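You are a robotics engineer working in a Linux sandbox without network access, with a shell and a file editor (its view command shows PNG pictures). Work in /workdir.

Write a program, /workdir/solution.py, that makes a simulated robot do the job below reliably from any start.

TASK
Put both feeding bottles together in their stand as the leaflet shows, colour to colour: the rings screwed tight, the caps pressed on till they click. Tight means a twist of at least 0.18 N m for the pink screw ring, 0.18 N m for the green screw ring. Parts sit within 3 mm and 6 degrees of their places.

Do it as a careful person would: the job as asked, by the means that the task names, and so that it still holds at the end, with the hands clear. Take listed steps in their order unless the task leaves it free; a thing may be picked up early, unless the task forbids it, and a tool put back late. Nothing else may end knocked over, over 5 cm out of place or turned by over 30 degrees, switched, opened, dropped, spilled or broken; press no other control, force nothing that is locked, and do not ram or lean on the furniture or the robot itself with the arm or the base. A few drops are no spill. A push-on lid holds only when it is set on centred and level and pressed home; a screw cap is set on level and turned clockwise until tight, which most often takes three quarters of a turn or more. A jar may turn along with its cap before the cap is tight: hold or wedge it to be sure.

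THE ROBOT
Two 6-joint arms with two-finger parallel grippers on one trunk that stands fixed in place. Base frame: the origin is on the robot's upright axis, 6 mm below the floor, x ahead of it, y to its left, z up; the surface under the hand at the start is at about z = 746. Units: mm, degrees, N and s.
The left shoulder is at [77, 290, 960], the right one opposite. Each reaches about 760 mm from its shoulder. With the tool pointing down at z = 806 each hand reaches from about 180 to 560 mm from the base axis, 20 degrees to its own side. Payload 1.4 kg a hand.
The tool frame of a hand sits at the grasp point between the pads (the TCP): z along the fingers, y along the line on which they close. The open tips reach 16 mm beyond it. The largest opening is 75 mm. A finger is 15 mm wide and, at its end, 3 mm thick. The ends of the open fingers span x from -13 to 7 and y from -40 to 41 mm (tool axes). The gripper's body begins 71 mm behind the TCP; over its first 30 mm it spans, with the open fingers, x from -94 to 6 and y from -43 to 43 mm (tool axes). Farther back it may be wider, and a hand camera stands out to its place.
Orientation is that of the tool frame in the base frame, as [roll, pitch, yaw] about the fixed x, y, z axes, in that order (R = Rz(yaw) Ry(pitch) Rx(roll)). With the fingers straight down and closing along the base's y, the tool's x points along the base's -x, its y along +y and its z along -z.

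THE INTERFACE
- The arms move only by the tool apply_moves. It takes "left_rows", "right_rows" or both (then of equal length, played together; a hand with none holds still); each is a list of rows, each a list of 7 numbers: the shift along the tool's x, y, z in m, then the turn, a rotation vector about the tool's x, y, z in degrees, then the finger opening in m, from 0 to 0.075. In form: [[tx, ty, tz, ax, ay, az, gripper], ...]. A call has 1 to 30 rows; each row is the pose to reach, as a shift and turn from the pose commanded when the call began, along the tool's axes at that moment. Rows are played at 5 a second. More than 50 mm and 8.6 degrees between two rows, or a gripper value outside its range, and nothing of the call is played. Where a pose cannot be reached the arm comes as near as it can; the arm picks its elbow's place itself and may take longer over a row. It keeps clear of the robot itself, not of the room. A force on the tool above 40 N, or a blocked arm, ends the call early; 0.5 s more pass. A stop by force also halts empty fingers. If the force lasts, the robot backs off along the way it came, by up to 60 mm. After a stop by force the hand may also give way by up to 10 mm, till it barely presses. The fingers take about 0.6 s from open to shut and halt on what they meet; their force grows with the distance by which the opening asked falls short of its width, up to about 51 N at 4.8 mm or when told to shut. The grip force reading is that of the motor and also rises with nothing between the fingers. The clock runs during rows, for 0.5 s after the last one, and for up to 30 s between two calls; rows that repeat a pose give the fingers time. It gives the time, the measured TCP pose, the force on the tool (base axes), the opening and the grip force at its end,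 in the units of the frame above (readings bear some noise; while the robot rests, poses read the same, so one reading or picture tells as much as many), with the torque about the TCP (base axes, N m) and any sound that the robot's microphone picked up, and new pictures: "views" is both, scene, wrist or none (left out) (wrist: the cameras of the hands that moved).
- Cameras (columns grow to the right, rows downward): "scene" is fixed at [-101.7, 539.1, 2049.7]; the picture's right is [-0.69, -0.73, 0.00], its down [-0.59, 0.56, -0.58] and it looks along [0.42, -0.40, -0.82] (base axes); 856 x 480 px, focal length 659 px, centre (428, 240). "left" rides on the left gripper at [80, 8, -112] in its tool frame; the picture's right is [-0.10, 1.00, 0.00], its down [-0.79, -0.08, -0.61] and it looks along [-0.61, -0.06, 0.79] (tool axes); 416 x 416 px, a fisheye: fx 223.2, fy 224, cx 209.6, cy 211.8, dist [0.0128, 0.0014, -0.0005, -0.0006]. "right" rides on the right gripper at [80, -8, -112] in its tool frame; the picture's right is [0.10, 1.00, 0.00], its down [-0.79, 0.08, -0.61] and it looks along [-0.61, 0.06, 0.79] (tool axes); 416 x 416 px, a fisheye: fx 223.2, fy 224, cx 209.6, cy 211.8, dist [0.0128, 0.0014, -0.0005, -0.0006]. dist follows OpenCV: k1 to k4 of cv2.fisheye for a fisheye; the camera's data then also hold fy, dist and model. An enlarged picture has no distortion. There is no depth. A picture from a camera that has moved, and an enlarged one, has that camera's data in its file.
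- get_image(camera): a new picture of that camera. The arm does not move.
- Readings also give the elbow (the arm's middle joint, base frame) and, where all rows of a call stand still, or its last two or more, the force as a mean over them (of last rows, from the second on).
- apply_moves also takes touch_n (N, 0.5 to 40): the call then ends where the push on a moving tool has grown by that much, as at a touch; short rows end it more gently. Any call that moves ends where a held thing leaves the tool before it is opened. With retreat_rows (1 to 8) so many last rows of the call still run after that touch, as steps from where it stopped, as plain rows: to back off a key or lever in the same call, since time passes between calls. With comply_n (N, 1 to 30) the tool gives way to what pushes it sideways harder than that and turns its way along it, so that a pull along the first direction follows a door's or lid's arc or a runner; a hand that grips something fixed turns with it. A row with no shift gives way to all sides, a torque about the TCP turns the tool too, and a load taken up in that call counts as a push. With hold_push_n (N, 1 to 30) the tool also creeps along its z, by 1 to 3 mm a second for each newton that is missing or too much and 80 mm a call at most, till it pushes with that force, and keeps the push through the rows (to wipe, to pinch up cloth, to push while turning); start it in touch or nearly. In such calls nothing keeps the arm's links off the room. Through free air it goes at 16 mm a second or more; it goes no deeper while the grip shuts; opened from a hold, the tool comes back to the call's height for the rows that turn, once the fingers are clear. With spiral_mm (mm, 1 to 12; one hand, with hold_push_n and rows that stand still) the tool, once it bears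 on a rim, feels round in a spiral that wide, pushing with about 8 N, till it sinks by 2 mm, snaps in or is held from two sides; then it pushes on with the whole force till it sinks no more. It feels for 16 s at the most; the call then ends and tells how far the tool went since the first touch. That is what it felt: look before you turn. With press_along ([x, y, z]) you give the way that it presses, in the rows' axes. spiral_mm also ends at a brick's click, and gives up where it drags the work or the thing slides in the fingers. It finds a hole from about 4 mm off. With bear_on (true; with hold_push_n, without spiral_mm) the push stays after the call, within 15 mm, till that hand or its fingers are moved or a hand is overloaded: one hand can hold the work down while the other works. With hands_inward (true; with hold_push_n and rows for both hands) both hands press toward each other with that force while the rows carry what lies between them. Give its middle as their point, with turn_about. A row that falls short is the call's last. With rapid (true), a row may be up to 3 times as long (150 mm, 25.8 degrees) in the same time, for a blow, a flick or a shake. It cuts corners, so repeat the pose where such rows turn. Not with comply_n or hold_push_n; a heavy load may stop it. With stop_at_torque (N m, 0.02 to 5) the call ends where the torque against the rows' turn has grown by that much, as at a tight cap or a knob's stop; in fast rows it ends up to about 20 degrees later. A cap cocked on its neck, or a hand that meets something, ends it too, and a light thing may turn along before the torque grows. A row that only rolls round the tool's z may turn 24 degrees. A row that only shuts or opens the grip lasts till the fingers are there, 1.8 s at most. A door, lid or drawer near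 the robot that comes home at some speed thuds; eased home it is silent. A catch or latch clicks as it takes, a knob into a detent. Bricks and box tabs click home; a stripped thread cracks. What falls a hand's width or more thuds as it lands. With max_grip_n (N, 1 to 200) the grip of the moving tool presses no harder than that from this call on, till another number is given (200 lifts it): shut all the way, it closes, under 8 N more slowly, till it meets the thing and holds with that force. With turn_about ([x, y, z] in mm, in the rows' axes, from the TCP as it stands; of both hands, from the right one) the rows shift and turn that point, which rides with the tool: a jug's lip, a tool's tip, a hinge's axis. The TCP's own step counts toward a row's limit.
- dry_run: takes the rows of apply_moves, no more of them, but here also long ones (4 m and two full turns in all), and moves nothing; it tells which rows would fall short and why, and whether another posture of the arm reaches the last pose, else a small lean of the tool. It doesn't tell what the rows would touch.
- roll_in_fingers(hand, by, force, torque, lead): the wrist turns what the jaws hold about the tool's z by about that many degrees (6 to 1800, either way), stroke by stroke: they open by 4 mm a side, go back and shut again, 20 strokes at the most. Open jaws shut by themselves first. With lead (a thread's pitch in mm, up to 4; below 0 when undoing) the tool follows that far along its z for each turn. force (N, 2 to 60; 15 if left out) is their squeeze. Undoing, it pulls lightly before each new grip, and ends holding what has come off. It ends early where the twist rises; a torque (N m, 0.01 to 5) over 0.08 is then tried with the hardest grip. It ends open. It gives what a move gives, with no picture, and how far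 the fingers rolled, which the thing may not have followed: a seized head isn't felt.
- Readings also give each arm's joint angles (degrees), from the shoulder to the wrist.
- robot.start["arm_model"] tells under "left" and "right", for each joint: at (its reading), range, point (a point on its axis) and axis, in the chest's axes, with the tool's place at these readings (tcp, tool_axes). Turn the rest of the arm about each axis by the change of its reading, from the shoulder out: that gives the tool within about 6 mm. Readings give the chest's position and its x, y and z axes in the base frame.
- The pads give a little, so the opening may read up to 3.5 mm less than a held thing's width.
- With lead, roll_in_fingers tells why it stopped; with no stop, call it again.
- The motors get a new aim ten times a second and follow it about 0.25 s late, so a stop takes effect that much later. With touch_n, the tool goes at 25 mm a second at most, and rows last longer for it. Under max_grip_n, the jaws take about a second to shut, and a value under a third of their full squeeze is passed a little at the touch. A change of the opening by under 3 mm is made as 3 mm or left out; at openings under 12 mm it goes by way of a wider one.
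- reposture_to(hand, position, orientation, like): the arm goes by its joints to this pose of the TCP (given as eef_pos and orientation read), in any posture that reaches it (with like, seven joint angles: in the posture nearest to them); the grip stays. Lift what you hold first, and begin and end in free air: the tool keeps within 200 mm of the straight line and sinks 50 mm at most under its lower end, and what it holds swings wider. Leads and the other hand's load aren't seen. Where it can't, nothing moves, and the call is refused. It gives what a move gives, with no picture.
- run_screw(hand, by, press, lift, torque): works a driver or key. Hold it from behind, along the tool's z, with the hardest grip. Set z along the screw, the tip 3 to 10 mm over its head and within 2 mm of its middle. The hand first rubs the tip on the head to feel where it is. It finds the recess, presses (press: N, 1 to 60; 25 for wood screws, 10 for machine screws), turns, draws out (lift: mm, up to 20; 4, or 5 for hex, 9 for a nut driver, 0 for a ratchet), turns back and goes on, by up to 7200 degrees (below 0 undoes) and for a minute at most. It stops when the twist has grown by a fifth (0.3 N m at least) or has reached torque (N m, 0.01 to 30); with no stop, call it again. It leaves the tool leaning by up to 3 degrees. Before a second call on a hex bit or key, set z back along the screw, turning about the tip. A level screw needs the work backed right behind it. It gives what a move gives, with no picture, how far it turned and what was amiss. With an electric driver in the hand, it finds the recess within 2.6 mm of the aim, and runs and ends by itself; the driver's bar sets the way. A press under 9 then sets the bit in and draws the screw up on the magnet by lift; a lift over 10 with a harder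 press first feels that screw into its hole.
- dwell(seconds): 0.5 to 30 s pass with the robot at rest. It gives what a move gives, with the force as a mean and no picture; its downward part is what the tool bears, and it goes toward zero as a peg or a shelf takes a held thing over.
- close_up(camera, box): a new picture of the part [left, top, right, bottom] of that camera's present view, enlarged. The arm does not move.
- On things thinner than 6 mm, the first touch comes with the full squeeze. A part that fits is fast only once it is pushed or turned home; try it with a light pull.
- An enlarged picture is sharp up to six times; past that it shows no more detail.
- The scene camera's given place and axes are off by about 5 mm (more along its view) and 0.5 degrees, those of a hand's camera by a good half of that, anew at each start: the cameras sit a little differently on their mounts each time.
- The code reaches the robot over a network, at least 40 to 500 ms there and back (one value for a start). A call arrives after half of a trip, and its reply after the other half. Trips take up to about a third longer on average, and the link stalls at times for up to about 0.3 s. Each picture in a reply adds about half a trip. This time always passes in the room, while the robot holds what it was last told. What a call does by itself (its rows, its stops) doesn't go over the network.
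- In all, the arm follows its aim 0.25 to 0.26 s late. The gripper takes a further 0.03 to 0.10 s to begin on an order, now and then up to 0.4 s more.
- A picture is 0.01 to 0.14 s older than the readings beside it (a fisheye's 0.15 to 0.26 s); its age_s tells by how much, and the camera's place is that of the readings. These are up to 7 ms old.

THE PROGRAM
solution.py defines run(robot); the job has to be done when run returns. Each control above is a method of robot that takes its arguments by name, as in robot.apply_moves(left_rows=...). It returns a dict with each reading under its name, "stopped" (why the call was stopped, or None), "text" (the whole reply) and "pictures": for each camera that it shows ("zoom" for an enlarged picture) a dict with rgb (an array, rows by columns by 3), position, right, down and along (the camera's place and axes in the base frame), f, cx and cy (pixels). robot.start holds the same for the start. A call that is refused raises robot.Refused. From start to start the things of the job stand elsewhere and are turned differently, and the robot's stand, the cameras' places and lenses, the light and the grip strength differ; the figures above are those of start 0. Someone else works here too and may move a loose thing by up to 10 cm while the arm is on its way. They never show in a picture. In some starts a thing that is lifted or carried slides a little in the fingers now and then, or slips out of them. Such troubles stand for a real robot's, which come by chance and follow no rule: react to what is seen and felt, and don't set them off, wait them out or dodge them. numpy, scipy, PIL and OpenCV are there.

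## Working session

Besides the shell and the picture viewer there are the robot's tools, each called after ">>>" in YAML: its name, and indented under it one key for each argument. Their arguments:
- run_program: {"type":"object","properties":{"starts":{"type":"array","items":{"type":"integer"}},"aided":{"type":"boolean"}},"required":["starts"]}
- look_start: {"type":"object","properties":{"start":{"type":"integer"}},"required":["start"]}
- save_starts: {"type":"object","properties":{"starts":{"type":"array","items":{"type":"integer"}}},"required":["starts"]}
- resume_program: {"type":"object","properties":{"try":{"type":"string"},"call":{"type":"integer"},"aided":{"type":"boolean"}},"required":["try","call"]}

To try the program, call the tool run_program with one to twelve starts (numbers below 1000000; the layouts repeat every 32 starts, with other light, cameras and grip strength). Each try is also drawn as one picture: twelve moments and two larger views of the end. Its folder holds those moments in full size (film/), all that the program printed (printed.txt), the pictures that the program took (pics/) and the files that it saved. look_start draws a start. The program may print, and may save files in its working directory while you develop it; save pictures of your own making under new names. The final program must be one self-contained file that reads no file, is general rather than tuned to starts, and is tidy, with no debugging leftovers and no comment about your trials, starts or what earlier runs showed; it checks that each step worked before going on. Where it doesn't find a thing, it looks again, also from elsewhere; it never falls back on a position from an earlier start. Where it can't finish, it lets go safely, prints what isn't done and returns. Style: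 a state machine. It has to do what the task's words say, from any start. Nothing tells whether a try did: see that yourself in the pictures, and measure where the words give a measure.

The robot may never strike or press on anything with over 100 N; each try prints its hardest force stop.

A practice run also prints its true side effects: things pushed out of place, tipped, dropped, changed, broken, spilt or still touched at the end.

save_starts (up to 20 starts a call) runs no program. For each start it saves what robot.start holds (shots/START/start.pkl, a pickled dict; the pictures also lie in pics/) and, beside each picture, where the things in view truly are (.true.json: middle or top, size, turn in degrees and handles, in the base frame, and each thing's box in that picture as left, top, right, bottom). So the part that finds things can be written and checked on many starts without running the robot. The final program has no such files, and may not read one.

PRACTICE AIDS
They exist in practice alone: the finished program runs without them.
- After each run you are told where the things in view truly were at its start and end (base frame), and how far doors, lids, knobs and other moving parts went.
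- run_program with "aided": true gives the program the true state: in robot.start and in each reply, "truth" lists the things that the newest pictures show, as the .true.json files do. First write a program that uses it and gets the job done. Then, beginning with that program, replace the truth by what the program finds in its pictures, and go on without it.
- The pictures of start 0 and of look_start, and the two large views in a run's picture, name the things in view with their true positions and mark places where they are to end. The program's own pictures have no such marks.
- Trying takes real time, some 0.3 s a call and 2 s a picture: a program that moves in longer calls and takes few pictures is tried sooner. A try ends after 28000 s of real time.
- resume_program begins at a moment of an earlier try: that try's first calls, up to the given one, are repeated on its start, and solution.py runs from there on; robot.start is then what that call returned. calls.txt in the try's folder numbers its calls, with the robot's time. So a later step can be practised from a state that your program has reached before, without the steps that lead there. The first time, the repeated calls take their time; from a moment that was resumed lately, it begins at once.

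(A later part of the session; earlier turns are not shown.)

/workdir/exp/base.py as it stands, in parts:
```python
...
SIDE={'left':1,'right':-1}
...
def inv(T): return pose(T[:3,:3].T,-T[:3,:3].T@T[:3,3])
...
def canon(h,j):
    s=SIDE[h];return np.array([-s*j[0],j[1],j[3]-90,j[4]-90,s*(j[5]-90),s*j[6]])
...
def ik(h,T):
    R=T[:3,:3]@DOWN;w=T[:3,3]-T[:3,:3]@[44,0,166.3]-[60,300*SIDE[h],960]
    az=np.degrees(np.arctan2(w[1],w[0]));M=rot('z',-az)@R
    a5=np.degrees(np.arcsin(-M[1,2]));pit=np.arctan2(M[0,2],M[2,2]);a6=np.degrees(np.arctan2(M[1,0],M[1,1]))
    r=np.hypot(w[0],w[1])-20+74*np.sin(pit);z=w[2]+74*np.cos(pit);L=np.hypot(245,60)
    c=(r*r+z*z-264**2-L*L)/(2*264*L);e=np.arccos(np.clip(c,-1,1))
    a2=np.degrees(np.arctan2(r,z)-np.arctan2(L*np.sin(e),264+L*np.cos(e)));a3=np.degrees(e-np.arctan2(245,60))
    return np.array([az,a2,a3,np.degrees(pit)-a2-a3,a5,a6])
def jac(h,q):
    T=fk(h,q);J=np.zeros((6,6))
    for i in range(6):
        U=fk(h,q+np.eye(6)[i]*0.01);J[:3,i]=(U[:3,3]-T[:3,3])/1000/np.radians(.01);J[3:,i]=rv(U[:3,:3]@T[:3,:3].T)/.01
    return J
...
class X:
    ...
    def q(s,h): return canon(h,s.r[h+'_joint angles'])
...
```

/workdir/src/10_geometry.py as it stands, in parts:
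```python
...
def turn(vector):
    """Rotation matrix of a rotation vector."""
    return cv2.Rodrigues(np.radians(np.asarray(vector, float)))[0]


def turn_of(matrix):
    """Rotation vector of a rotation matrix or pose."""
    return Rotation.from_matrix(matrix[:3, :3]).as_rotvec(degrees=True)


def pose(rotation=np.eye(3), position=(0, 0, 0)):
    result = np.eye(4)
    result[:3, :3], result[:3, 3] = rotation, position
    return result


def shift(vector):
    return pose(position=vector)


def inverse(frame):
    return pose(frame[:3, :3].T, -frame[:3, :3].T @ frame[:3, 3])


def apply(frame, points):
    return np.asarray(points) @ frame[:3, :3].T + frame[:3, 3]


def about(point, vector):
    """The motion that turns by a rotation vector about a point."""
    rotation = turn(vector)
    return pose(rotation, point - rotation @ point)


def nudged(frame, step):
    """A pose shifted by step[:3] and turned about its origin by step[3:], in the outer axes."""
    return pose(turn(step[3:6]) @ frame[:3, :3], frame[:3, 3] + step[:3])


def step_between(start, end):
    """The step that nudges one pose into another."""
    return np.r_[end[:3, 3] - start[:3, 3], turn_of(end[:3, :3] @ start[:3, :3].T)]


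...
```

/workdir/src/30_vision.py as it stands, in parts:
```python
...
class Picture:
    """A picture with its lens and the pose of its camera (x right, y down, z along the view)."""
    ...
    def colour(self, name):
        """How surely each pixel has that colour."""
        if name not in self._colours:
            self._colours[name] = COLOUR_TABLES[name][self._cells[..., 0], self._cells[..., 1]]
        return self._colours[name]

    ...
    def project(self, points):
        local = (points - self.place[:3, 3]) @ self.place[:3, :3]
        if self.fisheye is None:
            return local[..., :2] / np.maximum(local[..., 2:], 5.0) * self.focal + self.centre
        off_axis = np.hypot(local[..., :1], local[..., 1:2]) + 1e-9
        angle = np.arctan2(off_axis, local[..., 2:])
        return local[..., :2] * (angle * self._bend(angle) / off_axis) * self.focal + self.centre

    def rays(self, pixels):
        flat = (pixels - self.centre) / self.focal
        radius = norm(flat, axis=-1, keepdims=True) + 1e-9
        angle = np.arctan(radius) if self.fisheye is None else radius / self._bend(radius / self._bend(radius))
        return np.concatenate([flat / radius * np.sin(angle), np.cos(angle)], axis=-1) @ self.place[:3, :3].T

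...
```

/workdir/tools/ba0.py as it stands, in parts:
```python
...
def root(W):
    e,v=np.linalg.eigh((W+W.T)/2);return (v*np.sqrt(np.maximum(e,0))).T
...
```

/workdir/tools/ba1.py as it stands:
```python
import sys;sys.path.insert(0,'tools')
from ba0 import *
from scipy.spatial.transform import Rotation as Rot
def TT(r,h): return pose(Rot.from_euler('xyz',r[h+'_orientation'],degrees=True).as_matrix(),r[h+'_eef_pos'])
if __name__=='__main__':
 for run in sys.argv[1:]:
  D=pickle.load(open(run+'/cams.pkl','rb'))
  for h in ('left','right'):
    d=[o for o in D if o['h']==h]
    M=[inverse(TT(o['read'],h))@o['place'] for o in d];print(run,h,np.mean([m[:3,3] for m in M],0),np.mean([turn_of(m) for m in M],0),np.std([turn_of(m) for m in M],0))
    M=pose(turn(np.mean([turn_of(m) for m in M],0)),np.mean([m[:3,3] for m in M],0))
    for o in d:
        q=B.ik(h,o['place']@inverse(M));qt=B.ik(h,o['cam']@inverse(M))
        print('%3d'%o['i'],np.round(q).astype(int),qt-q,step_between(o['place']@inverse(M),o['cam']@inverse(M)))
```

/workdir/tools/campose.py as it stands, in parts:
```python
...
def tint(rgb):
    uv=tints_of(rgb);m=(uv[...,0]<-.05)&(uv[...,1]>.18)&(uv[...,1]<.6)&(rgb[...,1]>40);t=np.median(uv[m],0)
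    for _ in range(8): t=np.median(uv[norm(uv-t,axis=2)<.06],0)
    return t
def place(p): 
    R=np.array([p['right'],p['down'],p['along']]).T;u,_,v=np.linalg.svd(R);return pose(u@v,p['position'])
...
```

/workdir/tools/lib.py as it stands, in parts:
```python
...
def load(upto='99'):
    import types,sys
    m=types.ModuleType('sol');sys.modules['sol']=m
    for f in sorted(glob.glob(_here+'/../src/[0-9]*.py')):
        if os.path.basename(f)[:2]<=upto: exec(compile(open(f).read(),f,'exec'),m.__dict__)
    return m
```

```bash
cd /workdir && export OMP_NUM_THREADS=1 OPENBLAS_NUM_THREADS=1 && cat > tools/ba2.py <<'E'
import sys;sys.path.insert(0,'tools')
from ba1 import *
rot=B.rot
def chain(h,q,L=np.zeros(12)):
    F=[];R=rot('z',q[0]);p=np.array([60,300*B.SIDE[h],960.]);F.append((p,R[:,2]));p=p+R@[20+L[0],L[1],0]
    F.append((p,R[:,1]));R=R@rot('x',L[6])@rot('y',q[1])@rot('z',L[7]);p=p+R@[0,0,264+L[2]];F.append((p,R[:,1]))
    R=R@rot('x',L[8])@rot('y',q[2])@rot('x',L[9]);p=p+R@[245+L[3],0,60];F.append((p,R[:,1]))
    R=R@rot('y',q[3])@rot('z',L[10]);p=p+R@[0,0,-74+L[4]];F.append((p,R[:,0]))
    R=R@rot('x',q[4])@rot('y',L[11]);p=p+R@[L[5],0,0];F.append((p,R[:,2]));R=R@rot('z',q[5])@B.DOWN
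    return F,pose(R,p+R@[44,0,166.3])
def grav(h,q):
    F,T=chain(h,q);ms=[(1,(F[1][0]+F[2][0])/2,1.4),(2,(F[2][0]+F[3][0])/2,1.0),(3,F[3][0],.45),(4,F[4][0],.4),(5,apply(T,[-35,0,-110]),.8)]
    return np.array([sum(np.cross((c-F[j][0])/1000,[0,0,-9.81*m])@F[j][1] for k,c,m in ms if k>=j) for j in range(6)])
if __name__=='__main__':
 for run in sys.argv[1:]:
  D=pickle.load(open(run+'/cams.pkl','rb'));log=pickle.load(open(run+'/log.pkl','rb'))
  for h in ('left','right'):
    d=[o for o in D if o['h']==h]
    M=[inverse(TT(o['read'],h))@o['place'] for o in d]
    M=pose(turn(np.mean([turn_of(m) for m in M],0)),np.mean([m[:3,3] for m in M],0))
    for o in d:
        o['q']=B.ik(h,o['place']@inverse(M));o['g']=grav(h,o['q']);o['W']=root(np.linalg.inv(o['cov']+np.diag([.1,.1,.1,.02,.02,.02])**2))
        i=max(i for i in range(o['i']+1) if 'left_eef_pos' in log[i][2])
        for i0 in range(i-1,-1,-1):
            if 'left_eef_pos' in log[i0][2]:
                dq=o['q']-B.canon(h,log[i0][2][h+'_joint angles'])
                if i0==i-1 or 's' not in o: o['s']=np.zeros(6)
                o['s']=np.where(o['s']==0,np.sign(dq)*(abs(dq)>.5),o['s'])
    def res(x,o):
        return step_between(nudged(np.eye(4),np.zeros(6))@about(np.array([60,300*B.SIDE[h],960.]),x[27:30])@shift(x[24:27])@chain(h,o['q']+x[:6]+x[12:18]*o['g']+x[18:24]*o['s'],x[30:42])[1]@pose(turn(x[9:12]),x[6:9]+M[:3,3])@pose(M[:3,:3]),o['cam'])
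    print(run,h)
    for n in (12,18,24,30,42):
        sd=np.r_[[2]*6,[3]*3,[.4]*3,[.5]*6,[.3]*6,[3]*3,[.5]*3,[2]*6,[.5]*6][:n]
        full=lambda x:np.r_[x,np.zeros(42-n)]
        s=least_squares(lambda x:np.r_[np.concatenate([o['W']@res(full(x),o) for o in d]),x/sd],np.zeros(n),loss='soft_l1',f_scale=2)
        R=np.array([res(full(s.x),o) for o in d]);print(n,'cost %.0f'%(2*s.cost),len(d)*6,'rms',R.std(0))
        if n in(24,42): print(s.x.reshape(-1,6))
E
time python3 tools/ba2.py runs/007_start{4,12}
```

```text
runs/007_start4 left
12 cost 1946 192 rms [0.85 1.52 1.32 0.29 0.2  0.17]
18 cost 1800 192 rms [0.74 1.36 1.21 0.21 0.18 0.17]
24 cost 1108 192 rms [0.65 1.37 1.1  0.16 0.15 0.08]
[[-0.04 -0.65 -0.46 -1.2  -0.44 -0.7 ]
 [ 5.24 -2.96 -3.95 -0.24 -0.35  0.14]
 [ 0.    0.06  0.17  0.23  0.94 -0.02]
 [-0.13 -0.04 -0.04 -0.05 -0.14 -0.06]]
30 cost 599 192 rms [0.45 0.47 0.6  0.11 0.13 0.07]
42 cost 506 192 rms [0.41 0.43 0.52 0.1  0.12 0.06]
[[ 0.31  0.7  -1.69 -0.86 -0.55 -0.66]
 [ 1.57 -0.98 -4.47  0.07 -0.    0.07]
 [ 0.    0.    0.22  0.13  0.44  0.14]
 [-0.12 -0.06 -0.03 -0.03 -0.15 -0.05]
 [-5.22 -0.04 -3.42  0.21 -0.51  0.02]
 [-1.52 -1.72  0.58 -0.35  1.08 -0.04]
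 [-0.14 -0.04 -0.07  0.21 -0.34 -0.27]]
runs/007_start4 right
12 cost 3175 180 rms [0.75 2.64 1.35 0.18 0.23 0.19]
18 cost 2807 180 rms [0.69 2.42 1.28 0.22 0.16 0.18]
24 cost 2278 180 rms [0.4  2.13 1.13 0.22 0.14 0.13]
[[-1.16  2.49 -5.23  4.15  0.29 -0.48]
 [-3.8  -0.06  8.65  0.05 -0.09  0.03]
 [ 0.   -0.02  0.41  1.13 -0.05 -0.19]
 [-0.2  -0.11 -0.05 -0.06 -0.03 -0.08]]
30 cost 504 180 rms [0.32 0.42 0.28 0.11 0.09 0.07]
42 cost 439 180 rms [0.31 0.38 0.28 0.09 0.1  0.05]
[[ 0.16 -0.08 -1.81  4.1   0.87 -1.8 ]
 [-3.68  0.    4.09  0.01  0.07  0.07]
 [-0.    0.03  0.29  0.5   0.67  0.25]
 [-0.19 -0.1  -0.   -0.08 -0.09 -0.1 ]
 [12.06 -2.5  -5.67 -0.51 -0.51  0.  ]
 [ 0.34  0.27 -0.37 -0.58 -0.88  2.07]
 [ 0.04 -0.5   0.15 -0.09  0.48 -0.45]]
runs/007_start12 left
12 cost 1695 192 rms [0.93 1.52 1.02 0.28 0.22 0.17]
18 cost 1459 192 rms [0.85 1.01 0.89 0.21 0.18 0.17]
24 cost 687 192 rms [0.73 1.   0.82 0.17 0.14 0.08]
[[ 0.67 -0.95 -1.66 -0.42 -2.13 -2.71]
 [ 1.16 -0.01 -0.03 -0.09 -0.29  0.09]
 [ 0.    0.07  0.41  0.41  0.91  0.3 ]
 [-0.13 -0.07 -0.03 -0.02 -0.12 -0.06]]
30 cost 481 192 rms [0.72 0.82 0.5  0.15 0.11 0.08]
42 cost 433 192 rms [0.6  0.68 0.48 0.13 0.1  0.08]
[[ 0.72 -0.04 -1.44 -0.17 -2.26 -2.55]
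 [-0.35  0.83  2.01  0.13 -0.03  0.05]
 [-0.    0.03  0.26  0.25  1.55  0.27]
 [-0.13 -0.08 -0.02 -0.02 -0.12 -0.05]
 [-2.85  0.26 -3.86  0.22 -0.45  0.04]
 [ 0.31 -0.54  0.56 -0.19  4.78 -0.5 ]
 [-0.22 -0.01  0.03  0.25 -0.11 -0.17]]
runs/007_start12 right
12 cost 2775 198 rms [0.98 1.74 1.26 0.23 0.26 0.16]
18 cost 2369 198 rms [0.98 1.53 1.21 0.24 0.2  0.15]
24 cost 1551 198 rms [1.   1.02 1.04 0.22 0.21 0.12]
[[-0.37  0.81 -3.87  1.53 -0.08  1.93]
 [-0.35  4.18  1.78  0.09 -0.13 -0.21]
 [-0.   -0.01  0.49  0.63 -0.97 -0.92]
 [-0.23 -0.06 -0.01 -0.06 -0.06 -0.1 ]]
30 cost 537 198 rms [0.72 0.54 0.63 0.12 0.18 0.06]
42 cost 501 198 rms [0.77 0.6  0.58 0.12 0.18 0.05]
[[ 0.07 -0.65 -1.17  1.51 -0.03  1.55]
 [ 0.39  3.52 -0.08  0.01 -0.12 -0.18]
 [ 0.    0.07  0.31  0.4   1.51  0.15]
 [-0.16 -0.06  0.   -0.05 -0.11 -0.08]
 [ 5.61  1.58 -1.89 -0.02 -0.63  0.01]
 [ 0.12 -0.22 -1.23  0.21  0.26  1.82]
 [ 0.14 -0.24  0.07  0.01  0.13 -0.28]]
real	0m51.855s
user	0m51.754s
sys	0m0.080s
```

```bash
cd /workdir && export OMP_NUM_THREADS=1 OPENBLAS_NUM_THREADS=1 && rm -f view/a.png && python3 - <<'E'
import pickle,cv2,numpy as np
log=pickle.load(open('runs/007_start12/log.pkl','rb'))
ims=[];z=[]
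for i,(n,k,r) in enumerate(log):
    if n=='get_image' and k['camera']=='left':
        ims.append(r['pictures']['left']['rgb']);z.append(log[i-1][2]['pictures']['zoom']['rgb']);print(i,log[i-2][2]['left_grip_width'])
im=np.vstack([np.hstack(ims[:3]),np.hstack(z[:3])])
im=(255*(im/255)**.6).astype(np.uint8)
cv2.imwrite('view/a.png',cv2.resize(im[...,::-1],None,fx=1.5,fy=1.5))
E
```

```text
74 75.0
77 40.0
80 0.0
83 75.0
```

View /workdir/view/a.png

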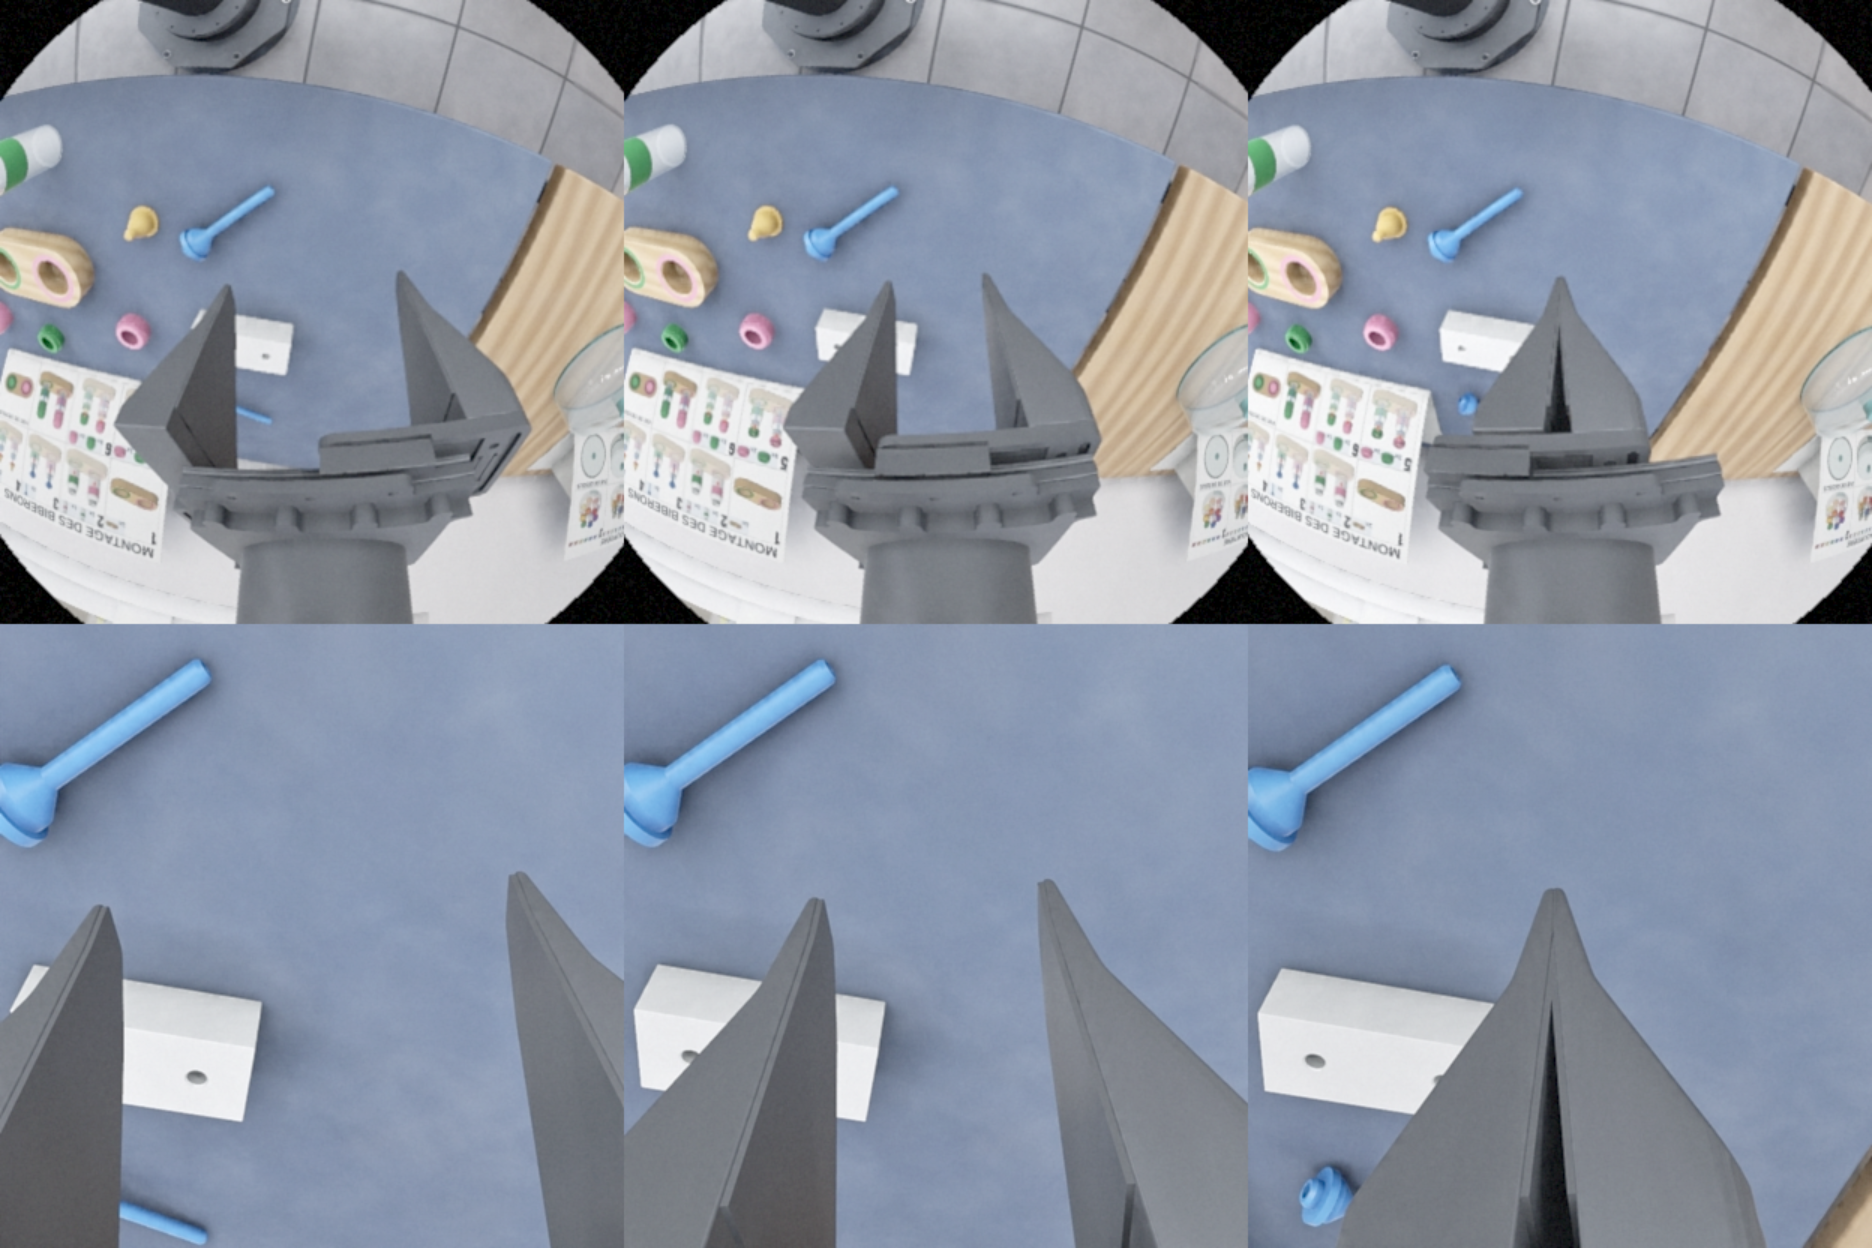

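```bash
cd /workdir && export OMP_NUM_THREADS=1 OPENBLAS_NUM_THREADS=1 && cat > tools/fing.py <<'E'
import sys;sys.path.insert(0,'tools')
from ba1 import *
from campose import place,tint
def tri(obs):
    A=np.zeros((3,3));b=np.zeros(3)
    for pic,u,off in obs:
        d=pic.rays(np.array(u,float));P=np.eye(3)-np.outer(d,d);A+=P;b+=P@(pic.place[:3,3]-off*Y)
    p=np.linalg.solve(A,b);return p,max(norm(pic.project(p+off*Y)-u) for pic,u,off in obs)
def pics(run,h):
    log=pickle.load(open(run+'/log.pkl','rb'));F=[];Zm=[]
    for i,(n,k,r) in enumerate(log):
        if n=='get_image' and k['camera']==h:
            T=TT(log[i-2][2],h);p=r['pictures'][h];z=log[i-1][2]['pictures']['zoom'];t=tint(p['rgb'])
            F.append(Picture(p,inverse(T)@place(p),t));Zm.append(Picture(z,inverse(T)@place(z),t))
    return F,Zm
if __name__=='__main__':
  F,Zm=pics('runs/007_start12','left')
  def t(name,P,s,*uv):
    print(name,*tri([(P[i],(np.array(u)-[624*i,624*(P is Zm)])/1.5-.17,s*[37.5,20,0][i]) for i,u in enumerate(uv) if u]))
  t('tipL',Zm,-1,(104,906),(818,899),(1554,889));t('tipR',Zm,1,(516,873),(1044,880),(1554,889))
  t('padend',Zm,-1,(22,1207),(724,1207),(1531,1196));t('kink',Zm,-1,(55,987),(776,987),(1515,978));t('kinkR',Zm,1,(595,958),(1106,967),(1595,975))
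  t('outer',F,-1,(118,428),(784,430),(1474,430));t('outerR',F,1,(531,427),(1102,438),(1650,447))
  t('inner',F,-1,(166,430),(846,432),(1545,428));t('rack',F,1,(320,437),(877,440),(1428,442));t('rack2',F,1,(320,475),(877,475),(1428,474))
  t('lowtip',Zm,-1,(122,950),(833,945));t('lowtipR',Zm,1,(506,918),(1038,925))
  for run in ('4','7','12','15'):
    for h in('left','right'):
        F,Zm=pics('runs/007_start'+run,h);o=[]
        for i,g in enumerate((37.5,20)):
            m=(Zm[i].colour('grey')>.5)&(Zm[i].rgb.max(2)<130)
            for s in(-1,1):
                u=Zm[i].project(np.array([2,s*g,16.]));x,y=u.astype(int);w=cv2.morphologyEx(np.uint8(m[y-25:y+25,x-18:x+18]),cv2.MORPH_OPEN,np.ones((3,3)))
                ys,xs=np.nonzero(w);k=ys<ys.min()+3;o.append((Zm[i],np.array([xs[k].mean()+x-18,ys.min()+y-25]),s*(g+.5)))
        print(run,h,*tri(o))
E
python3 tools/fing.py
```

```text
tipL [ 7.2  -0.27 12.11] 1.547351363734563
tipR [ 7.69  0.15 11.06] 1.5246193877381113
padend [ -5.08  -5.26 -45.64] 18.554584172751984
kink [-0.33 -7.64 -3.03] 3.4235956563934047
kinkR [  7.43   6.57 -15.32] 2.2481061566901457
outer [  4.89 -24.44 -61.73] 1.740642068377843
outerR [  5.41  22.75 -70.01] 1.5137133594470593
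inner [  8.05  -3.73 -63.7 ] 1.3409226847075686
rack [  9.23 -34.89 -67.54] 1.3343421817062868
rack2 [  3.67 -35.46 -74.83] 1.08311692770852
lowtip [-5.62 -0.54 15.83] 0.8864328884883098
lowtipR [-5.06 -0.24 15.74] 0.026389924903623886
4 left [ 5.7   1.97 12.11] 1.8142392818247768
4 right [11.25 -0.42  5.05] 2.1210903487357626
7 left [ 5.05 -2.   16.91] 2.3055401095831107
7 right [12.79  0.25  7.93] 5.892096419803384
12 left [ 7.78  0.03 10.4 ] 1.7525183179723016
12 right [ 7.7  -3.21 11.68] 2.7175724704905764
15 left [12.67  0.18  7.86] 2.1396611498805442
15 right [ 5.65 -2.33 15.99] 1.4969715917740036
```

```bash
cd /workdir && for s in 7 12 15; do awk "/== start $s /{f=1;print;next} /== start/{f=0} f" lay.txt; done; grep "== start" lay.txt | awk '{print $3,$10,$11,$12,$13,$14}' | tr '\n' ';'; python3 -c "
import pickle
l=pickle.load(open('runs/007_start15/log.pkl','rb'));print(l[0][2]['truth'])"
```

```text
== start 7 [311.5, 115.5, 968.6] [265.3, -462.8, 968.7] [ 354.1 -702.6 1538.4] 558.2 12
    amber teat [514.0, -185.0, 760.0] [36.0, 36.0, 40.0] 10.0 0 [740.0, 780.0]
    amber teat [575.0, 48.0, 760.0] [36.0, 36.0, 40.0] -119.0 0 [740.0, 780.0]
    beech bottle stand [453.0, 24.0, 758.0] [200.0, 92.0, 36.0] 111.0 0 [740.0, 776.0]
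    blue vent tube [359.0, 191.0, 752.0] [36.0, 36.0, 112.0] 47.0 82 [723.0, 781.0]
    blue vent tube [556.0, 202.0, 752.0] [36.0, 36.0, 112.0] 1.0 82 [723.0, 781.0]
    green feeding bottle [378.0, 303.0, 803.0] [52.0, 52.0, 126.0] 113.0 0 [740.0, 866.0]
    green screw ring [632.0, -15.0, 752.0] [49.0, 49.0, 24.0] -61.0 0 [740.0, 763.0]
    green teat cap [597.0, -375.0, 765.0] [50.0, 50.0, 50.0] 131.0 0 [740.0, 790.0]
    pink feeding bottle [439.0, -378.0, 803.0] [52.0, 52.0, 126.0] -124.0 0 [740.0, 866.0]
    pink screw ring [423.0, 421.0, 752.0] [49.0, 49.0, 24.0] 122.0 0 [740.0, 763.0]
    pink teat cap [433.0, -132.0, 765.0] [50.0, 50.0, 50.0] -169.0 0 [740.0, 790.0]
    white draining block [525.0, 328.0, 758.0] [120.0, 56.0, 36.0] -77.0 0 [740.0, 776.0]
== start 12 [261.7, 463.4, 954.1] [328.4, -520.0, 956.5] [ 163.4  533.8 1663.7] 659.4 12
    amber teat [283.0, -130.0, 751.0] [36.0, 36.0, 40.0] 81.0 0 [731.0, 771.0]
    amber teat [409.0, 186.0, 751.0] [36.0, 36.0, 40.0] 64.0 0 [731.0, 771.0]
    beech bottle stand [476.0, -7.0, 749.0] [200.0, 92.0, 36.0] -95.0 0 [731.0, 767.0]
    blue vent tube [396.0, 287.0, 743.0] [36.0, 36.0, 112.0] 41.0 82 [714.0, 772.0]
    blue vent tube [721.0, 301.0, 743.0] [36.0, 36.0, 112.0] -53.0 82 [712.0, 774.0]
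    green feeding bottle [315.0, 57.0, 794.0] [52.0, 52.0, 126.0] 69.0 0 [731.0, 857.0]
    green screw ring [629.0, -48.0, 743.0] [49.0, 49.0, 24.0] 52.0 0 [731.0, 754.0]
    green teat cap [559.0, -303.0, 756.0] [50.0, 50.0, 50.0] 49.0 0 [731.0, 781.0]
    pink feeding bottle [496.0, -167.0, 794.0] [52.0, 52.0, 126.0] -94.0 0 [731.0, 857.0]
    pink screw ring [576.0, 141.0, 743.0] [49.0, 49.0, 24.0] -109.0 0 [731.0, 754.0]
    pink teat cap [601.0, -177.0, 756.0] [50.0, 50.0, 50.0] -81.0 0 [731.0, 781.0]
    white draining block [556.0, 306.0, 749.0] [120.0, 56.0, 36.0] -92.0 0 [731.0, 767.0]
== start 15 [332.9, 217.0, 962.9] [323.4, -85.9, 964.7] [ 284.2   -5.5 1766.1] 621.7 12
    amber teat [337.0, -11.0, 759.0] [36.0, 36.0, 40.0] -175.0 0 [739.0, 779.0]
    amber teat [533.0, 104.0, 759.0] [36.0, 36.0, 40.0] -77.0 0 [739.0, 779.0]
    beech bottle stand [436.0, 1.0, 757.0] [200.0, 92.0, 36.0] -83.0 0 [739.0, 775.0]
    blue vent tube [370.0, 179.0, 751.0] [36.0, 36.0, 112.0] -95.0 82 [718.0, 784.0]
    blue vent tube [395.0, 283.0, 751.0] [36.0, 36.0, 112.0] -159.0 82 [721.0, 782.0]
    green feeding bottle [572.0, 196.0, 802.0] [52.0, 52.0, 126.0] 8.0 0 [739.0, 865.0]
    green screw ring [449.0, -185.0, 751.0] [49.0, 49.0, 24.0] -64.0 0 [739.0, 762.0]
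    green teat cap [562.0, -20.0, 764.0] [50.0, 50.0, 50.0] 132.0 0 [739.0, 789.0]
    pink feeding bottle [604.0, -166.0, 802.0] [52.0, 52.0, 126.0] 75.0 0 [739.0, 865.0]
    pink screw ring [277.0, 318.0, 751.0] [49.0, 49.0, 24.0] 145.0 0 [739.0, 762.0]
    pink teat cap [518.0, -268.0, 764.0] [50.0, 50.0, 50.0] 85.0 0 [739.0, 789.0]
    white draining block [504.0, 311.0, 757.0] [120.0, 56.0, 36.0] -86.0 0 [739.0, 775.0]
0 [-101.7 539.1 2049.7] 659.4 12;1 [ 216.8 -736.2 1408.8] 479.4;2 [ 247.8 789.8 1969.2] 659.4;3 [-837.3 937.2 2332.6] 659.4 12;4 [ 100.6 -489.1 1715.4] 659.4;5 [-951.6 1299.2 2350.6] 659.4 13;6 [ 202.4 -983.6 1666.2] 659.4;7 [ 354.1 -702.6 1538.4] 558.2;8 [ 188.4 715.5 1465.3] 577.6;9 [ 135.5 1015.9 2251.3] 659.4;10 [ 287.5 522.1 1679. ];11 [ 454.1 -675.6 1515.1] 495.4;12 [ 163.4 533.8 1663.7] 659.4;13 [ 28.8 -1023.4 2215.2] 659.4;14 [ 373.4 -749.7 1486. ];15 [ 284.2 -5.5 1766.1] 621.7;16 [ 237. 606. 1647.7] 489.5;17 [ 314.6 -636. 1715.1] 506.0;18 [-447.2 -747.1 2210.6] 659.4 13;19 [ 301.8 -764. 1531.5] 487.0;20 [ 254.1 478.6 1710.6] 636.6;21 [ 109.9 -593.4 1986.6] 612.0;22 [-144.6 -958.7 2175.3] 659.4 12;23 [ 287.1 -515.4 1617.4] 651.1;24 [ 228.7 585. 1580.1] 446.7;25 [ 248. 621. 1606.4] 659.4;26 [ 129.9 687. 1121.7] 659.4;27 [ 186.8 -622.8 1585.5] 441.1;28 [ -69.7 -929.7 2274.8] 659.4;29 [ 256.5 -529.8 1670. ];30 [ 204.9 791.2 1435.6] 659.4;31 [ 279.2 -406.3 1676.4] 542.9;[{'name': 'beech bottle stand', 'centre': [436.0, 1.0, 757.0], 'size': [200.0, 92.0, 36.0], 'yaw': -83.0, 'tilt': 0, 'foot_top_z': [739.0, 775.0]}, {'name': 'pink feeding bottle', 'centre': [604.0, -166.0, 802.0], 'size': [52.0, 52.0, 126.0], 'yaw': 75.0, 'tilt': 0, 'foot_top_z': [739.0, 865.0]}, {'name': 'blue vent tube', 'centre': [395.0, 283.0, 751.0], 'size': [36.0, 36.0, 112.0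], 'yaw': -159.0, 'tilt': 82, 'foot_top_z': [721.0, 782.0]}, {'name': 'amber teat', 'centre': [337.0, -11.0, 759.0], 'size': [36.0, 36.0, 40.0], 'yaw': -175.0, 'tilt': 0, 'foot_top_z': [739.0, 779.0]}, {'name': 'green feeding bottle', 'centre': [572.0, 196.0, 802.0], 'size': [52.0, 52.0, 126.0], 'yaw': 8.0, 'tilt': 0, 'foot_top_z': [739.0, 865.0]}, {'name': 'blue vent tube', 'centre': [370.0, 179.0, 751.0], 'size': [36.0, 36.0, 112.0], 'yaw': -95.0, 'tilt': 82, 'foot_top_z': [718.0, 784.0]}, {'name': 'amber teat', 'centre': [533.0, 104.0, 759.0], 'size': [36.0, 36.0, 40.0], 'yaw': -77.0, 'tilt': 0, 'foot_top_z': [739.0, 779.0]}, {'name': 'pink screw ring', 'centre': [277.0, 318.0, 751.0], 'size': [49.0, 49.0, 24.0], 'yaw': 145.0, 'tilt': 0, 'foot_top_z': [739.0, 762.0]}, {'name': 'pink teat cap', 'centre': [518.0, -268.0, 764.0], 'size': [50.0, 50.0, 50.0], 'yaw': 85.0, 'tilt': 0, 'foot_top_z': [739.0, 789.0]}, {'name': 'green screw ring', 'centre': [449.0, -185.0, 751.0], 'size': [49.0, 49.0, 24.0], 'yaw': -64.0, 'tilt': 0, 'foot_top_z': [739.0, 762.0]}, {'name': 'green teat cap', 'centre': [562.0, -20.0, 764.0], 'size': [50.0, 50.0, 50.0], 'yaw': 132.0, 'tilt': 0, 'foot_top_z': [739.0, 789.0]}, {'name': 'white draining block', 'centre': [504.0, 311.0, 757.0], 'size': [120.0, 56.0, 36.0], 'yaw': -86.0, 'tilt': 0, 'foot_top_z': [739.0, 775.0]}]
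```

```bash
cd /workdir && export OMP_NUM_THREADS=1 OPENBLAS_NUM_THREADS=1 && cat > tools/lead.py <<'E'
import sys;sys.path.insert(0,'tools')
from ba2 import *
for run in sys.argv[1:]:
  log=pickle.load(open(run+'/log.pkl','rb'))
  for h in('left','right'):
    c=TT(log[0][2],h);L=[];Tq=[];S=[];G=[];qp=B.ik(h,c)
    for n,k,r in log[1:]:
        if h+'_rows' in k:
            row=np.array(k[h+'_rows'][-1]);c=c@pose(turn(row[3:6]),row[:3]*1000);q=B.ik(h,TT(r,h));qc=B.ik(h,c)
            if len(k[h+'_rows'])>3 and k[h+'_rows'][-1]==k[h+'_rows'][-4]:
                L.append(qc-q);Tq.append(-B.jac(h,q).T@np.r_[r[h+'_wrist_force'],r[h+'_torque']]);S.append(np.sign(q-qp)*(abs(q-qp)>1.5));G.append(grav(h,q))
            qp=q
    L,Tq,S,G=map(np.array,(L,Tq,S,G));print(run,h)
    for j in range(6):
        A=np.c_[np.radians(L[:,j]),np.ones(len(L))];p=np.linalg.lstsq(A,Tq[:,j],rcond=None)[0];m=S[:,j]!=0
        A2=np.c_[S[m,j],np.ones(m.sum())];p2=np.linalg.lstsq(A2,L[m,j],rcond=None)[0]
        A3=np.c_[A2,S[m,j]*abs(G[m,j]),G[m,j]];p3=np.linalg.lstsq(A3,L[m,j],rcond=1e-4)[0]
        print(' J%d'%(j+1),'kp,off',p,'sd(deg) %.2f'%np.degrees((A@p-Tq[:,j]).std()/p[0]),' w,bias',p2,'sd %.2f'%(A2@p2-L[m,j]).std(),p3,'%.2f'%(A3@p3-L[m,j]).std())
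E
python3 tools/lead.py runs/007_start{4,15,7}
```

```text
runs/007_start4 left
 J1 kp,off [22.91 -0.02] sd(deg) 0.75  w,bias [0.28 0.02] sd 0.20 [0.28 0.02 0.   0.  ] 0.20
 J2 kp,off [-24.5   -0.24] sd(deg) -2.25  w,bias [1.42 0.02] sd 0.38 [ 0.35 -0.56  0.12  0.05] 0.27
 J3 kp,off [94.1   0.11] sd(deg) 0.61  w,bias [ 1.34 -0.38] sd 0.47 [ 0.07 -2.84  0.23  0.45] 0.47
 J4 kp,off [-21.75  -0.52] sd(deg) -4.43  w,bias [1.41 0.1 ] sd 0.33 [1.13 0.04 1.43 0.64] 0.26
 J5 kp,off [2.5  0.01] sd(deg) 2.82  w,bias [1.16 0.01] sd 0.11 [ 1.16  0.02 -0.3  -0.71] 0.10
 J6 kp,off [6.82 0.  ] sd(deg) 1.09  w,bias [0.67 0.01] sd 0.16 [ 0.62  0.01 17.25 -0.83] 0.15
runs/007_start4 right
 J1 kp,off [32.73 -0.07] sd(deg) 0.46  w,bias [0.29 0.04] sd 0.13 [0.29 0.04 0.   0.  ] 0.13
 J2 kp,off [-17.02  -0.09] sd(deg) -2.30  w,bias [ 1.4  -0.09] sd 0.32 [-0.1  -0.34  0.18  0.02] 0.17
 J3 kp,off [106.    -0.05] sd(deg) 0.52  w,bias [ 1.03 -0.24] sd 0.34 [ 3.63 -0.06 -0.48 -0.03] 0.33
 J4 kp,off [-22.29  -0.55] sd(deg) -3.65  w,bias [ 0.96 -0.05] sd 0.22 [ 1.02 -0.1  -0.2   0.18] 0.21
 J5 kp,off [4.45 0.02] sd(deg) 1.95  w,bias [ 0.92 -0.02] sd 0.10 [ 0.95 -0.02 -1.13 -0.55] 0.10
 J6 kp,off [ 7.89 -0.03] sd(deg) 1.07  w,bias [ 0.76 -0.05] sd 0.12 [ 0.75 -0.04 -3.36 -6.46] 0.12
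runs/007_start15 left
 J1 kp,off [34.69  0.09] sd(deg) 0.44  w,bias [ 0.31 -0.01] sd 0.20 [ 0.31 -0.01  0.    0.  ] 0.20
 J2 kp,off [-19.18  -0.24] sd(deg) -2.54  w,bias [ 1.55 -0.06] sd 0.36 [ 0.37 -0.22  0.14  0.  ] 0.24
 J3 kp,off [102.39   0.  ] sd(deg) 0.46  w,bias [ 1.11 -0.22] sd 0.57 [ 0.41  1.29  0.13 -0.28] 0.57
 J4 kp,off [-30.2  -0.5] sd(deg) -2.96  w,bias [1.28 0.02] sd 0.34 [ 1.03 -0.15  1.37  1.14] 0.26
 J5 kp,off [4.56 0.05] sd(deg) 1.88  w,bias [ 0.8 -0. ] sd 0.14 [ 0.78 -0.02  1.07  1.26] 0.14
 J6 kp,off [ 5.56 -0.  ] sd(deg) 1.27  w,bias [ 0.86 -0.01] sd 0.14 [  0.84  -0.03   4.27 -13.33] 0.13
runs/007_start15 right
 J1 kp,off [25.2  -0.03] sd(deg) 0.58  w,bias [0.2  0.03] sd 0.16 [0.2  0.03 0.   0.  ] 0.16
 J2 kp,off [-17.62  -0.21] sd(deg) -2.62  w,bias [ 1.5  -0.23] sd 0.28 [ 0.76 -0.66  0.09  0.05] 0.23
 J3 kp,off [107.24  -0.36] sd(deg) 0.54  w,bias [ 1.16 -0.14] sd 0.27 [-0.03 -2.89  0.22  0.5 ] 0.25
 J4 kp,off [-21.09  -0.73] sd(deg) -4.14  w,bias [ 1.27 -0.04] sd 0.17 [ 1.23  0.03 -0.01 -0.36] 0.16
 J5 kp,off [ 4.67 -0.  ] sd(deg) 1.59  w,bias [ 1.08 -0.  ] sd 0.10 [ 1.09 -0.01 -0.56 -0.6 ] 0.10
 J6 kp,off [ 9.33 -0.03] sd(deg) 0.89  w,bias [ 0.82 -0.07] sd 0.12 [ 0.82 -0.07  5.02  6.32] 0.12
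runs/007_start7 left
 J1 kp,off [40.28  0.05] sd(deg) 0.45  w,bias [0.36 0.02] sd 0.14 [0.36 0.02 0.   0.  ] 0.14
 J2 kp,off [-14.43  -0.07] sd(deg) -3.28  w,bias [ 1.37 -0.03] sd 0.47 [ 0.48 -0.77  0.1   0.08] 0.39
 J3 kp,off [100.91   0.14] sd(deg) 0.65  w,bias [ 1.03 -0.2 ] sd 0.42 [-2.48  0.18  0.65 -0.07] 0.40
 J4 kp,off [-16.82  -0.24] sd(deg) -5.38  w,bias [1.34 0.2 ] sd 0.98 [ 0.73 -0.14  3.23  2.49] 0.81
 J5 kp,off [4.62 0.05] sd(deg) 2.04  w,bias [0.84 0.02] sd 0.08 [ 0.89  0.02 -1.4  -0.61] 0.07
 J6 kp,off [ 5.94 -0.  ] sd(deg) 1.28  w,bias [ 0.73 -0.  ] sd 0.29 [  0.85  -0.06 -32.74 -18.08] 0.19
runs/007_start7 right
 J1 kp,off [32.79 -0.08] sd(deg) 0.43  w,bias [0.17 0.09] sd 0.17 [0.17 0.09 0.   0.  ] 0.17
 J2 kp,off [-15.75  -0.2 ] sd(deg) -2.75  w,bias [ 1.57 -0.26] sd 0.35 [ 0.03 -0.54  0.19  0.02] 0.21
 J3 kp,off [116.35  -0.41] sd(deg) 0.41  w,bias [ 1.02 -0.09] sd 0.43 [ 1.89 -2.61 -0.16  0.46] 0.42
 J4 kp,off [-34.96  -0.63] sd(deg) -2.44  w,bias [0.97 0.09] sd 0.44 [0.95 0.05 0.21 0.24] 0.43
 J5 kp,off [5.95 0.01] sd(deg) 1.24  w,bias [ 1.1  -0.06] sd 0.12 [ 1.07 -0.07  1.02  0.42] 0.12
 J6 kp,off [ 9.44 -0.02] sd(deg) 0.85  w,bias [ 0.86 -0.08] sd 0.19 [  0.84  -0.06  -9.29 -17.29] 0.17
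```

```bash
cd /workdir && export OMP_NUM_THREADS=1 OPENBLAS_NUM_THREADS=1 && cat > tools/ba3.py <<'E'
import sys;sys.path.insert(0,'tools')
from ba2 import *
import fing
def mountoff(run,h):
    F,Zm=fing.pics(run,h);o=[]
    for i,g in enumerate((37.5,20)):
        m=(Zm[i].colour('grey')>.5)&(Zm[i].rgb.max(2)<130)
        for s in(-1,1):
            u=Zm[i].project(np.array([2,s*g,16.]));x,y=u.astype(int);w=cv2.morphologyEx(np.uint8(m[y-25:y+25,x-18:x+18]),cv2.MORPH_OPEN,np.ones((3,3)))
            ys,xs=np.nonzero(w);k=ys<ys.min()+3;o.append((Zm[i],np.array([xs[k].mean()+x-18,ys.min()+y-25]),s*(g+.5)))
    return np.array([7.5,0,11.5])-fing.tri(o)[0]
def model(h,x,q,s=0): return about(np.array([60,300*B.SIDE[h],960.]),x[27:30])@shift(x[24:27])@chain(h,q+x[:6]+x[12:18]*grav(h,q)+x[18:24]*s)[1]
if __name__=='__main__':
 for run in sys.argv[1:]:
  D=pickle.load(open(run+'/cams.pkl','rb'));log=pickle.load(open(run+'/log.pkl','rb'));cal={}
  for h in ('left','right'):
    d=[o for o in D if o['h']==h]
    M=[inverse(TT(o['read'],h))@o['place'] for o in d]
    M=pose(turn(np.mean([turn_of(m) for m in M],0)),np.mean([m[:3,3] for m in M],0))
    for o in d:
        o['q']=B.ik(h,o['place']@inverse(M));o['W']=root(np.linalg.inv(o['cov']+np.diag([.1,.1,.1,.02,.02,.02])**2))
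        i=max(i for i in range(o['i']+1) if 'left_eef_pos' in log[i][2]);o['s']=np.zeros(6)
        for i0 in range(i-1,-1,-1):
            if 'left_eef_pos' in log[i0][2]:
                dq=o['q']-B.canon(h,log[i0][2][h+'_joint angles']);o['s']=np.where(o['s']==0,np.sign(dq)*(abs(dq)>.5),o['s'])
    def res(x,o): return step_between(model(h,x,o['q'],o['s'])@pose(turn(x[9:12]),x[6:9]+M[:3,3])@pose(M[:3,:3]),o['cam'])
    sd=np.r_[[2]*6,[.5]*3,[.3]*3,[.5]*6,[.3]*6,[8]*3,[.5]*3];x0=np.zeros(30);x0[6:9]=mountoff(run,h)
    s=least_squares(lambda x:np.r_[np.concatenate([o['W']@res(x,o) for o in d]),(x-x0)/sd],x0,loss='soft_l1',f_scale=2)
    R=np.array([res(s.x,o) for o in d]);print(run,h,'cost %.0f'%(2*s.cost),'rms',R.std(0),'mount along',x0[6:9]@M[:3,:3]);x=s.x;print('  off',x[:6],'m',x[6:9]-x0[6:9],x[9:12],'\n  sag',x[13:17],'bl',x[18:24],'base',x[24:])
    cal[h]=(s.x,pose(turn(x[9:12]),x[6:9]+M[:3,3])@pose(M[:3,:3]))
  pickle.dump(cal,open(run+'/cal.pkl','wb'))
E
time python3 tools/ba3.py runs/007_start*
```

```text
runs/007_start12 left cost 491 rms [0.72 0.78 0.51 0.15 0.11 0.08] mount along [-0.01 -0.45  1.04]
  off [ 0.71 -0.42 -1.23 -0.41 -2.19 -2.99] m [ 0.3   0.35 -1.4 ] [ 0.16 -0.12 -0.2 ] 
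  sag [0.05 0.27 0.47 0.83] bl [-0.13 -0.08 -0.01 -0.02 -0.12 -0.06] base [-2.57  0.1  -0.89  0.23 -0.36  0.04]
runs/007_start12 right cost 533 rms [0.72 0.54 0.63 0.12 0.18 0.06] mount along [3.17 0.51 0.17]
  off [-0.17 -0.21 -0.79  1.42  0.06  1.62] m [0.51 0.22 0.  ] [ 0.01 -0.11 -0.23] 
  sag [0.05 0.15 0.63 1.64] bl [-0.15 -0.05 -0.   -0.06 -0.11 -0.09] base [ 5.72  1.58 -3.41  0.06 -0.68 -0.01]
runs/007_start15 left cost 356 rms [1.02 0.58 0.85 0.12 0.16 0.06] mount along [0.31 1.86 6.04]
  off [ 0.51 -0.29 -1.02 -0.54 -1.39  1.14] m [-0.32 -0.35 -1.01] [-0.26  0.31  0.23] 
  sag [0.05 0.23 0.45 0.82] bl [-0.15 -0.08 -0.01 -0.03 -0.11 -0.08] base [-2.54  2.15 -0.19  0.14 -0.46  0.03]
runs/007_start15 right cost 730 rms [0.93 0.56 0.57 0.11 0.21 0.08] mount along [ 2.51  1.48 -4.53]
  off [-0.43  0.79 -0.69  2.26  1.92 -3.09] m [ 0.92 -0.07 -2.72] [-0.18  0.17  0.09] 
  sag [ 0.04 -0.01  0.69  0.75] bl [-0.14 -0.06  0.01 -0.08 -0.1  -0.09] base [ 6.6  -5.33 -3.39 -0.14 -0.89 -0.03]
runs/007_start4 left cost 621 rms [0.44 0.47 0.62 0.11 0.12 0.07] mount along [-2.14 -0.89 -1.46]
  off [ 0.25  0.11 -1.12 -1.   -0.61 -1.13] m [ 0.29  0.16 -3.73] [ 0.02 -0.07 -0.09] 
  sag [0.03 0.17 0.29 0.32] bl [-0.13 -0.06 -0.03 -0.04 -0.15 -0.07] base [-5.41 -0.48 -2.84  0.18 -0.55  0.02]
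runs/007_start4 right cost 496 rms [0.32 0.41 0.28 0.11 0.09 0.07] mount along [ 0.05 -0.96  7.41]
  off [-0.24  0.52 -0.86  3.79  0.81 -1.31] m [ 0.17 -0.19 -1.04] [-0.01  0.05  0.17] 
  sag [0.02 0.04 0.77 1.25] bl [-0.19 -0.08 -0.   -0.08 -0.09 -0.09] base [11.93 -2.17 -5.71 -0.37 -0.77 -0.02]
runs/007_start7 left cost 1113 rms [2.37 1.24 1.15 0.13 0.21 0.18] mount along [ 1.76  1.23 -5.89]
  off [-0.19 -0.25  0.73  8.14  0.07  1.51] m [ 2.81  0.6  -0.7 ] [ 0.15  0.02 -0.52] 
  sag [ 0.07 -0.58  1.44  1.36] bl [-0.15 -0.15  0.01 -0.03 -0.11 -0.11] base [ 24.26   0.81 -16.84   0.28  -0.63  -0.01]
runs/007_start7 right cost 810 rms [0.69 0.61 1.14 0.13 0.15 0.11] mount along [-0.77  1.95  6.03]
  off [-0.42 -0.1  -0.86  4.86  1.53  2.58] m [ 1.02 -0.   -0.97] [ 0.57  0.18 -0.09] 
  sag [0.06 0.04 0.6  1.58] bl [-0.14 -0.12 -0.01 -0.04 -0.12 -0.11] base [17.37  0.67 -7.9  -0.24 -0.8  -0.03]
real	1m42.444s
user	1m42.172s
sys	0m0.252s
```

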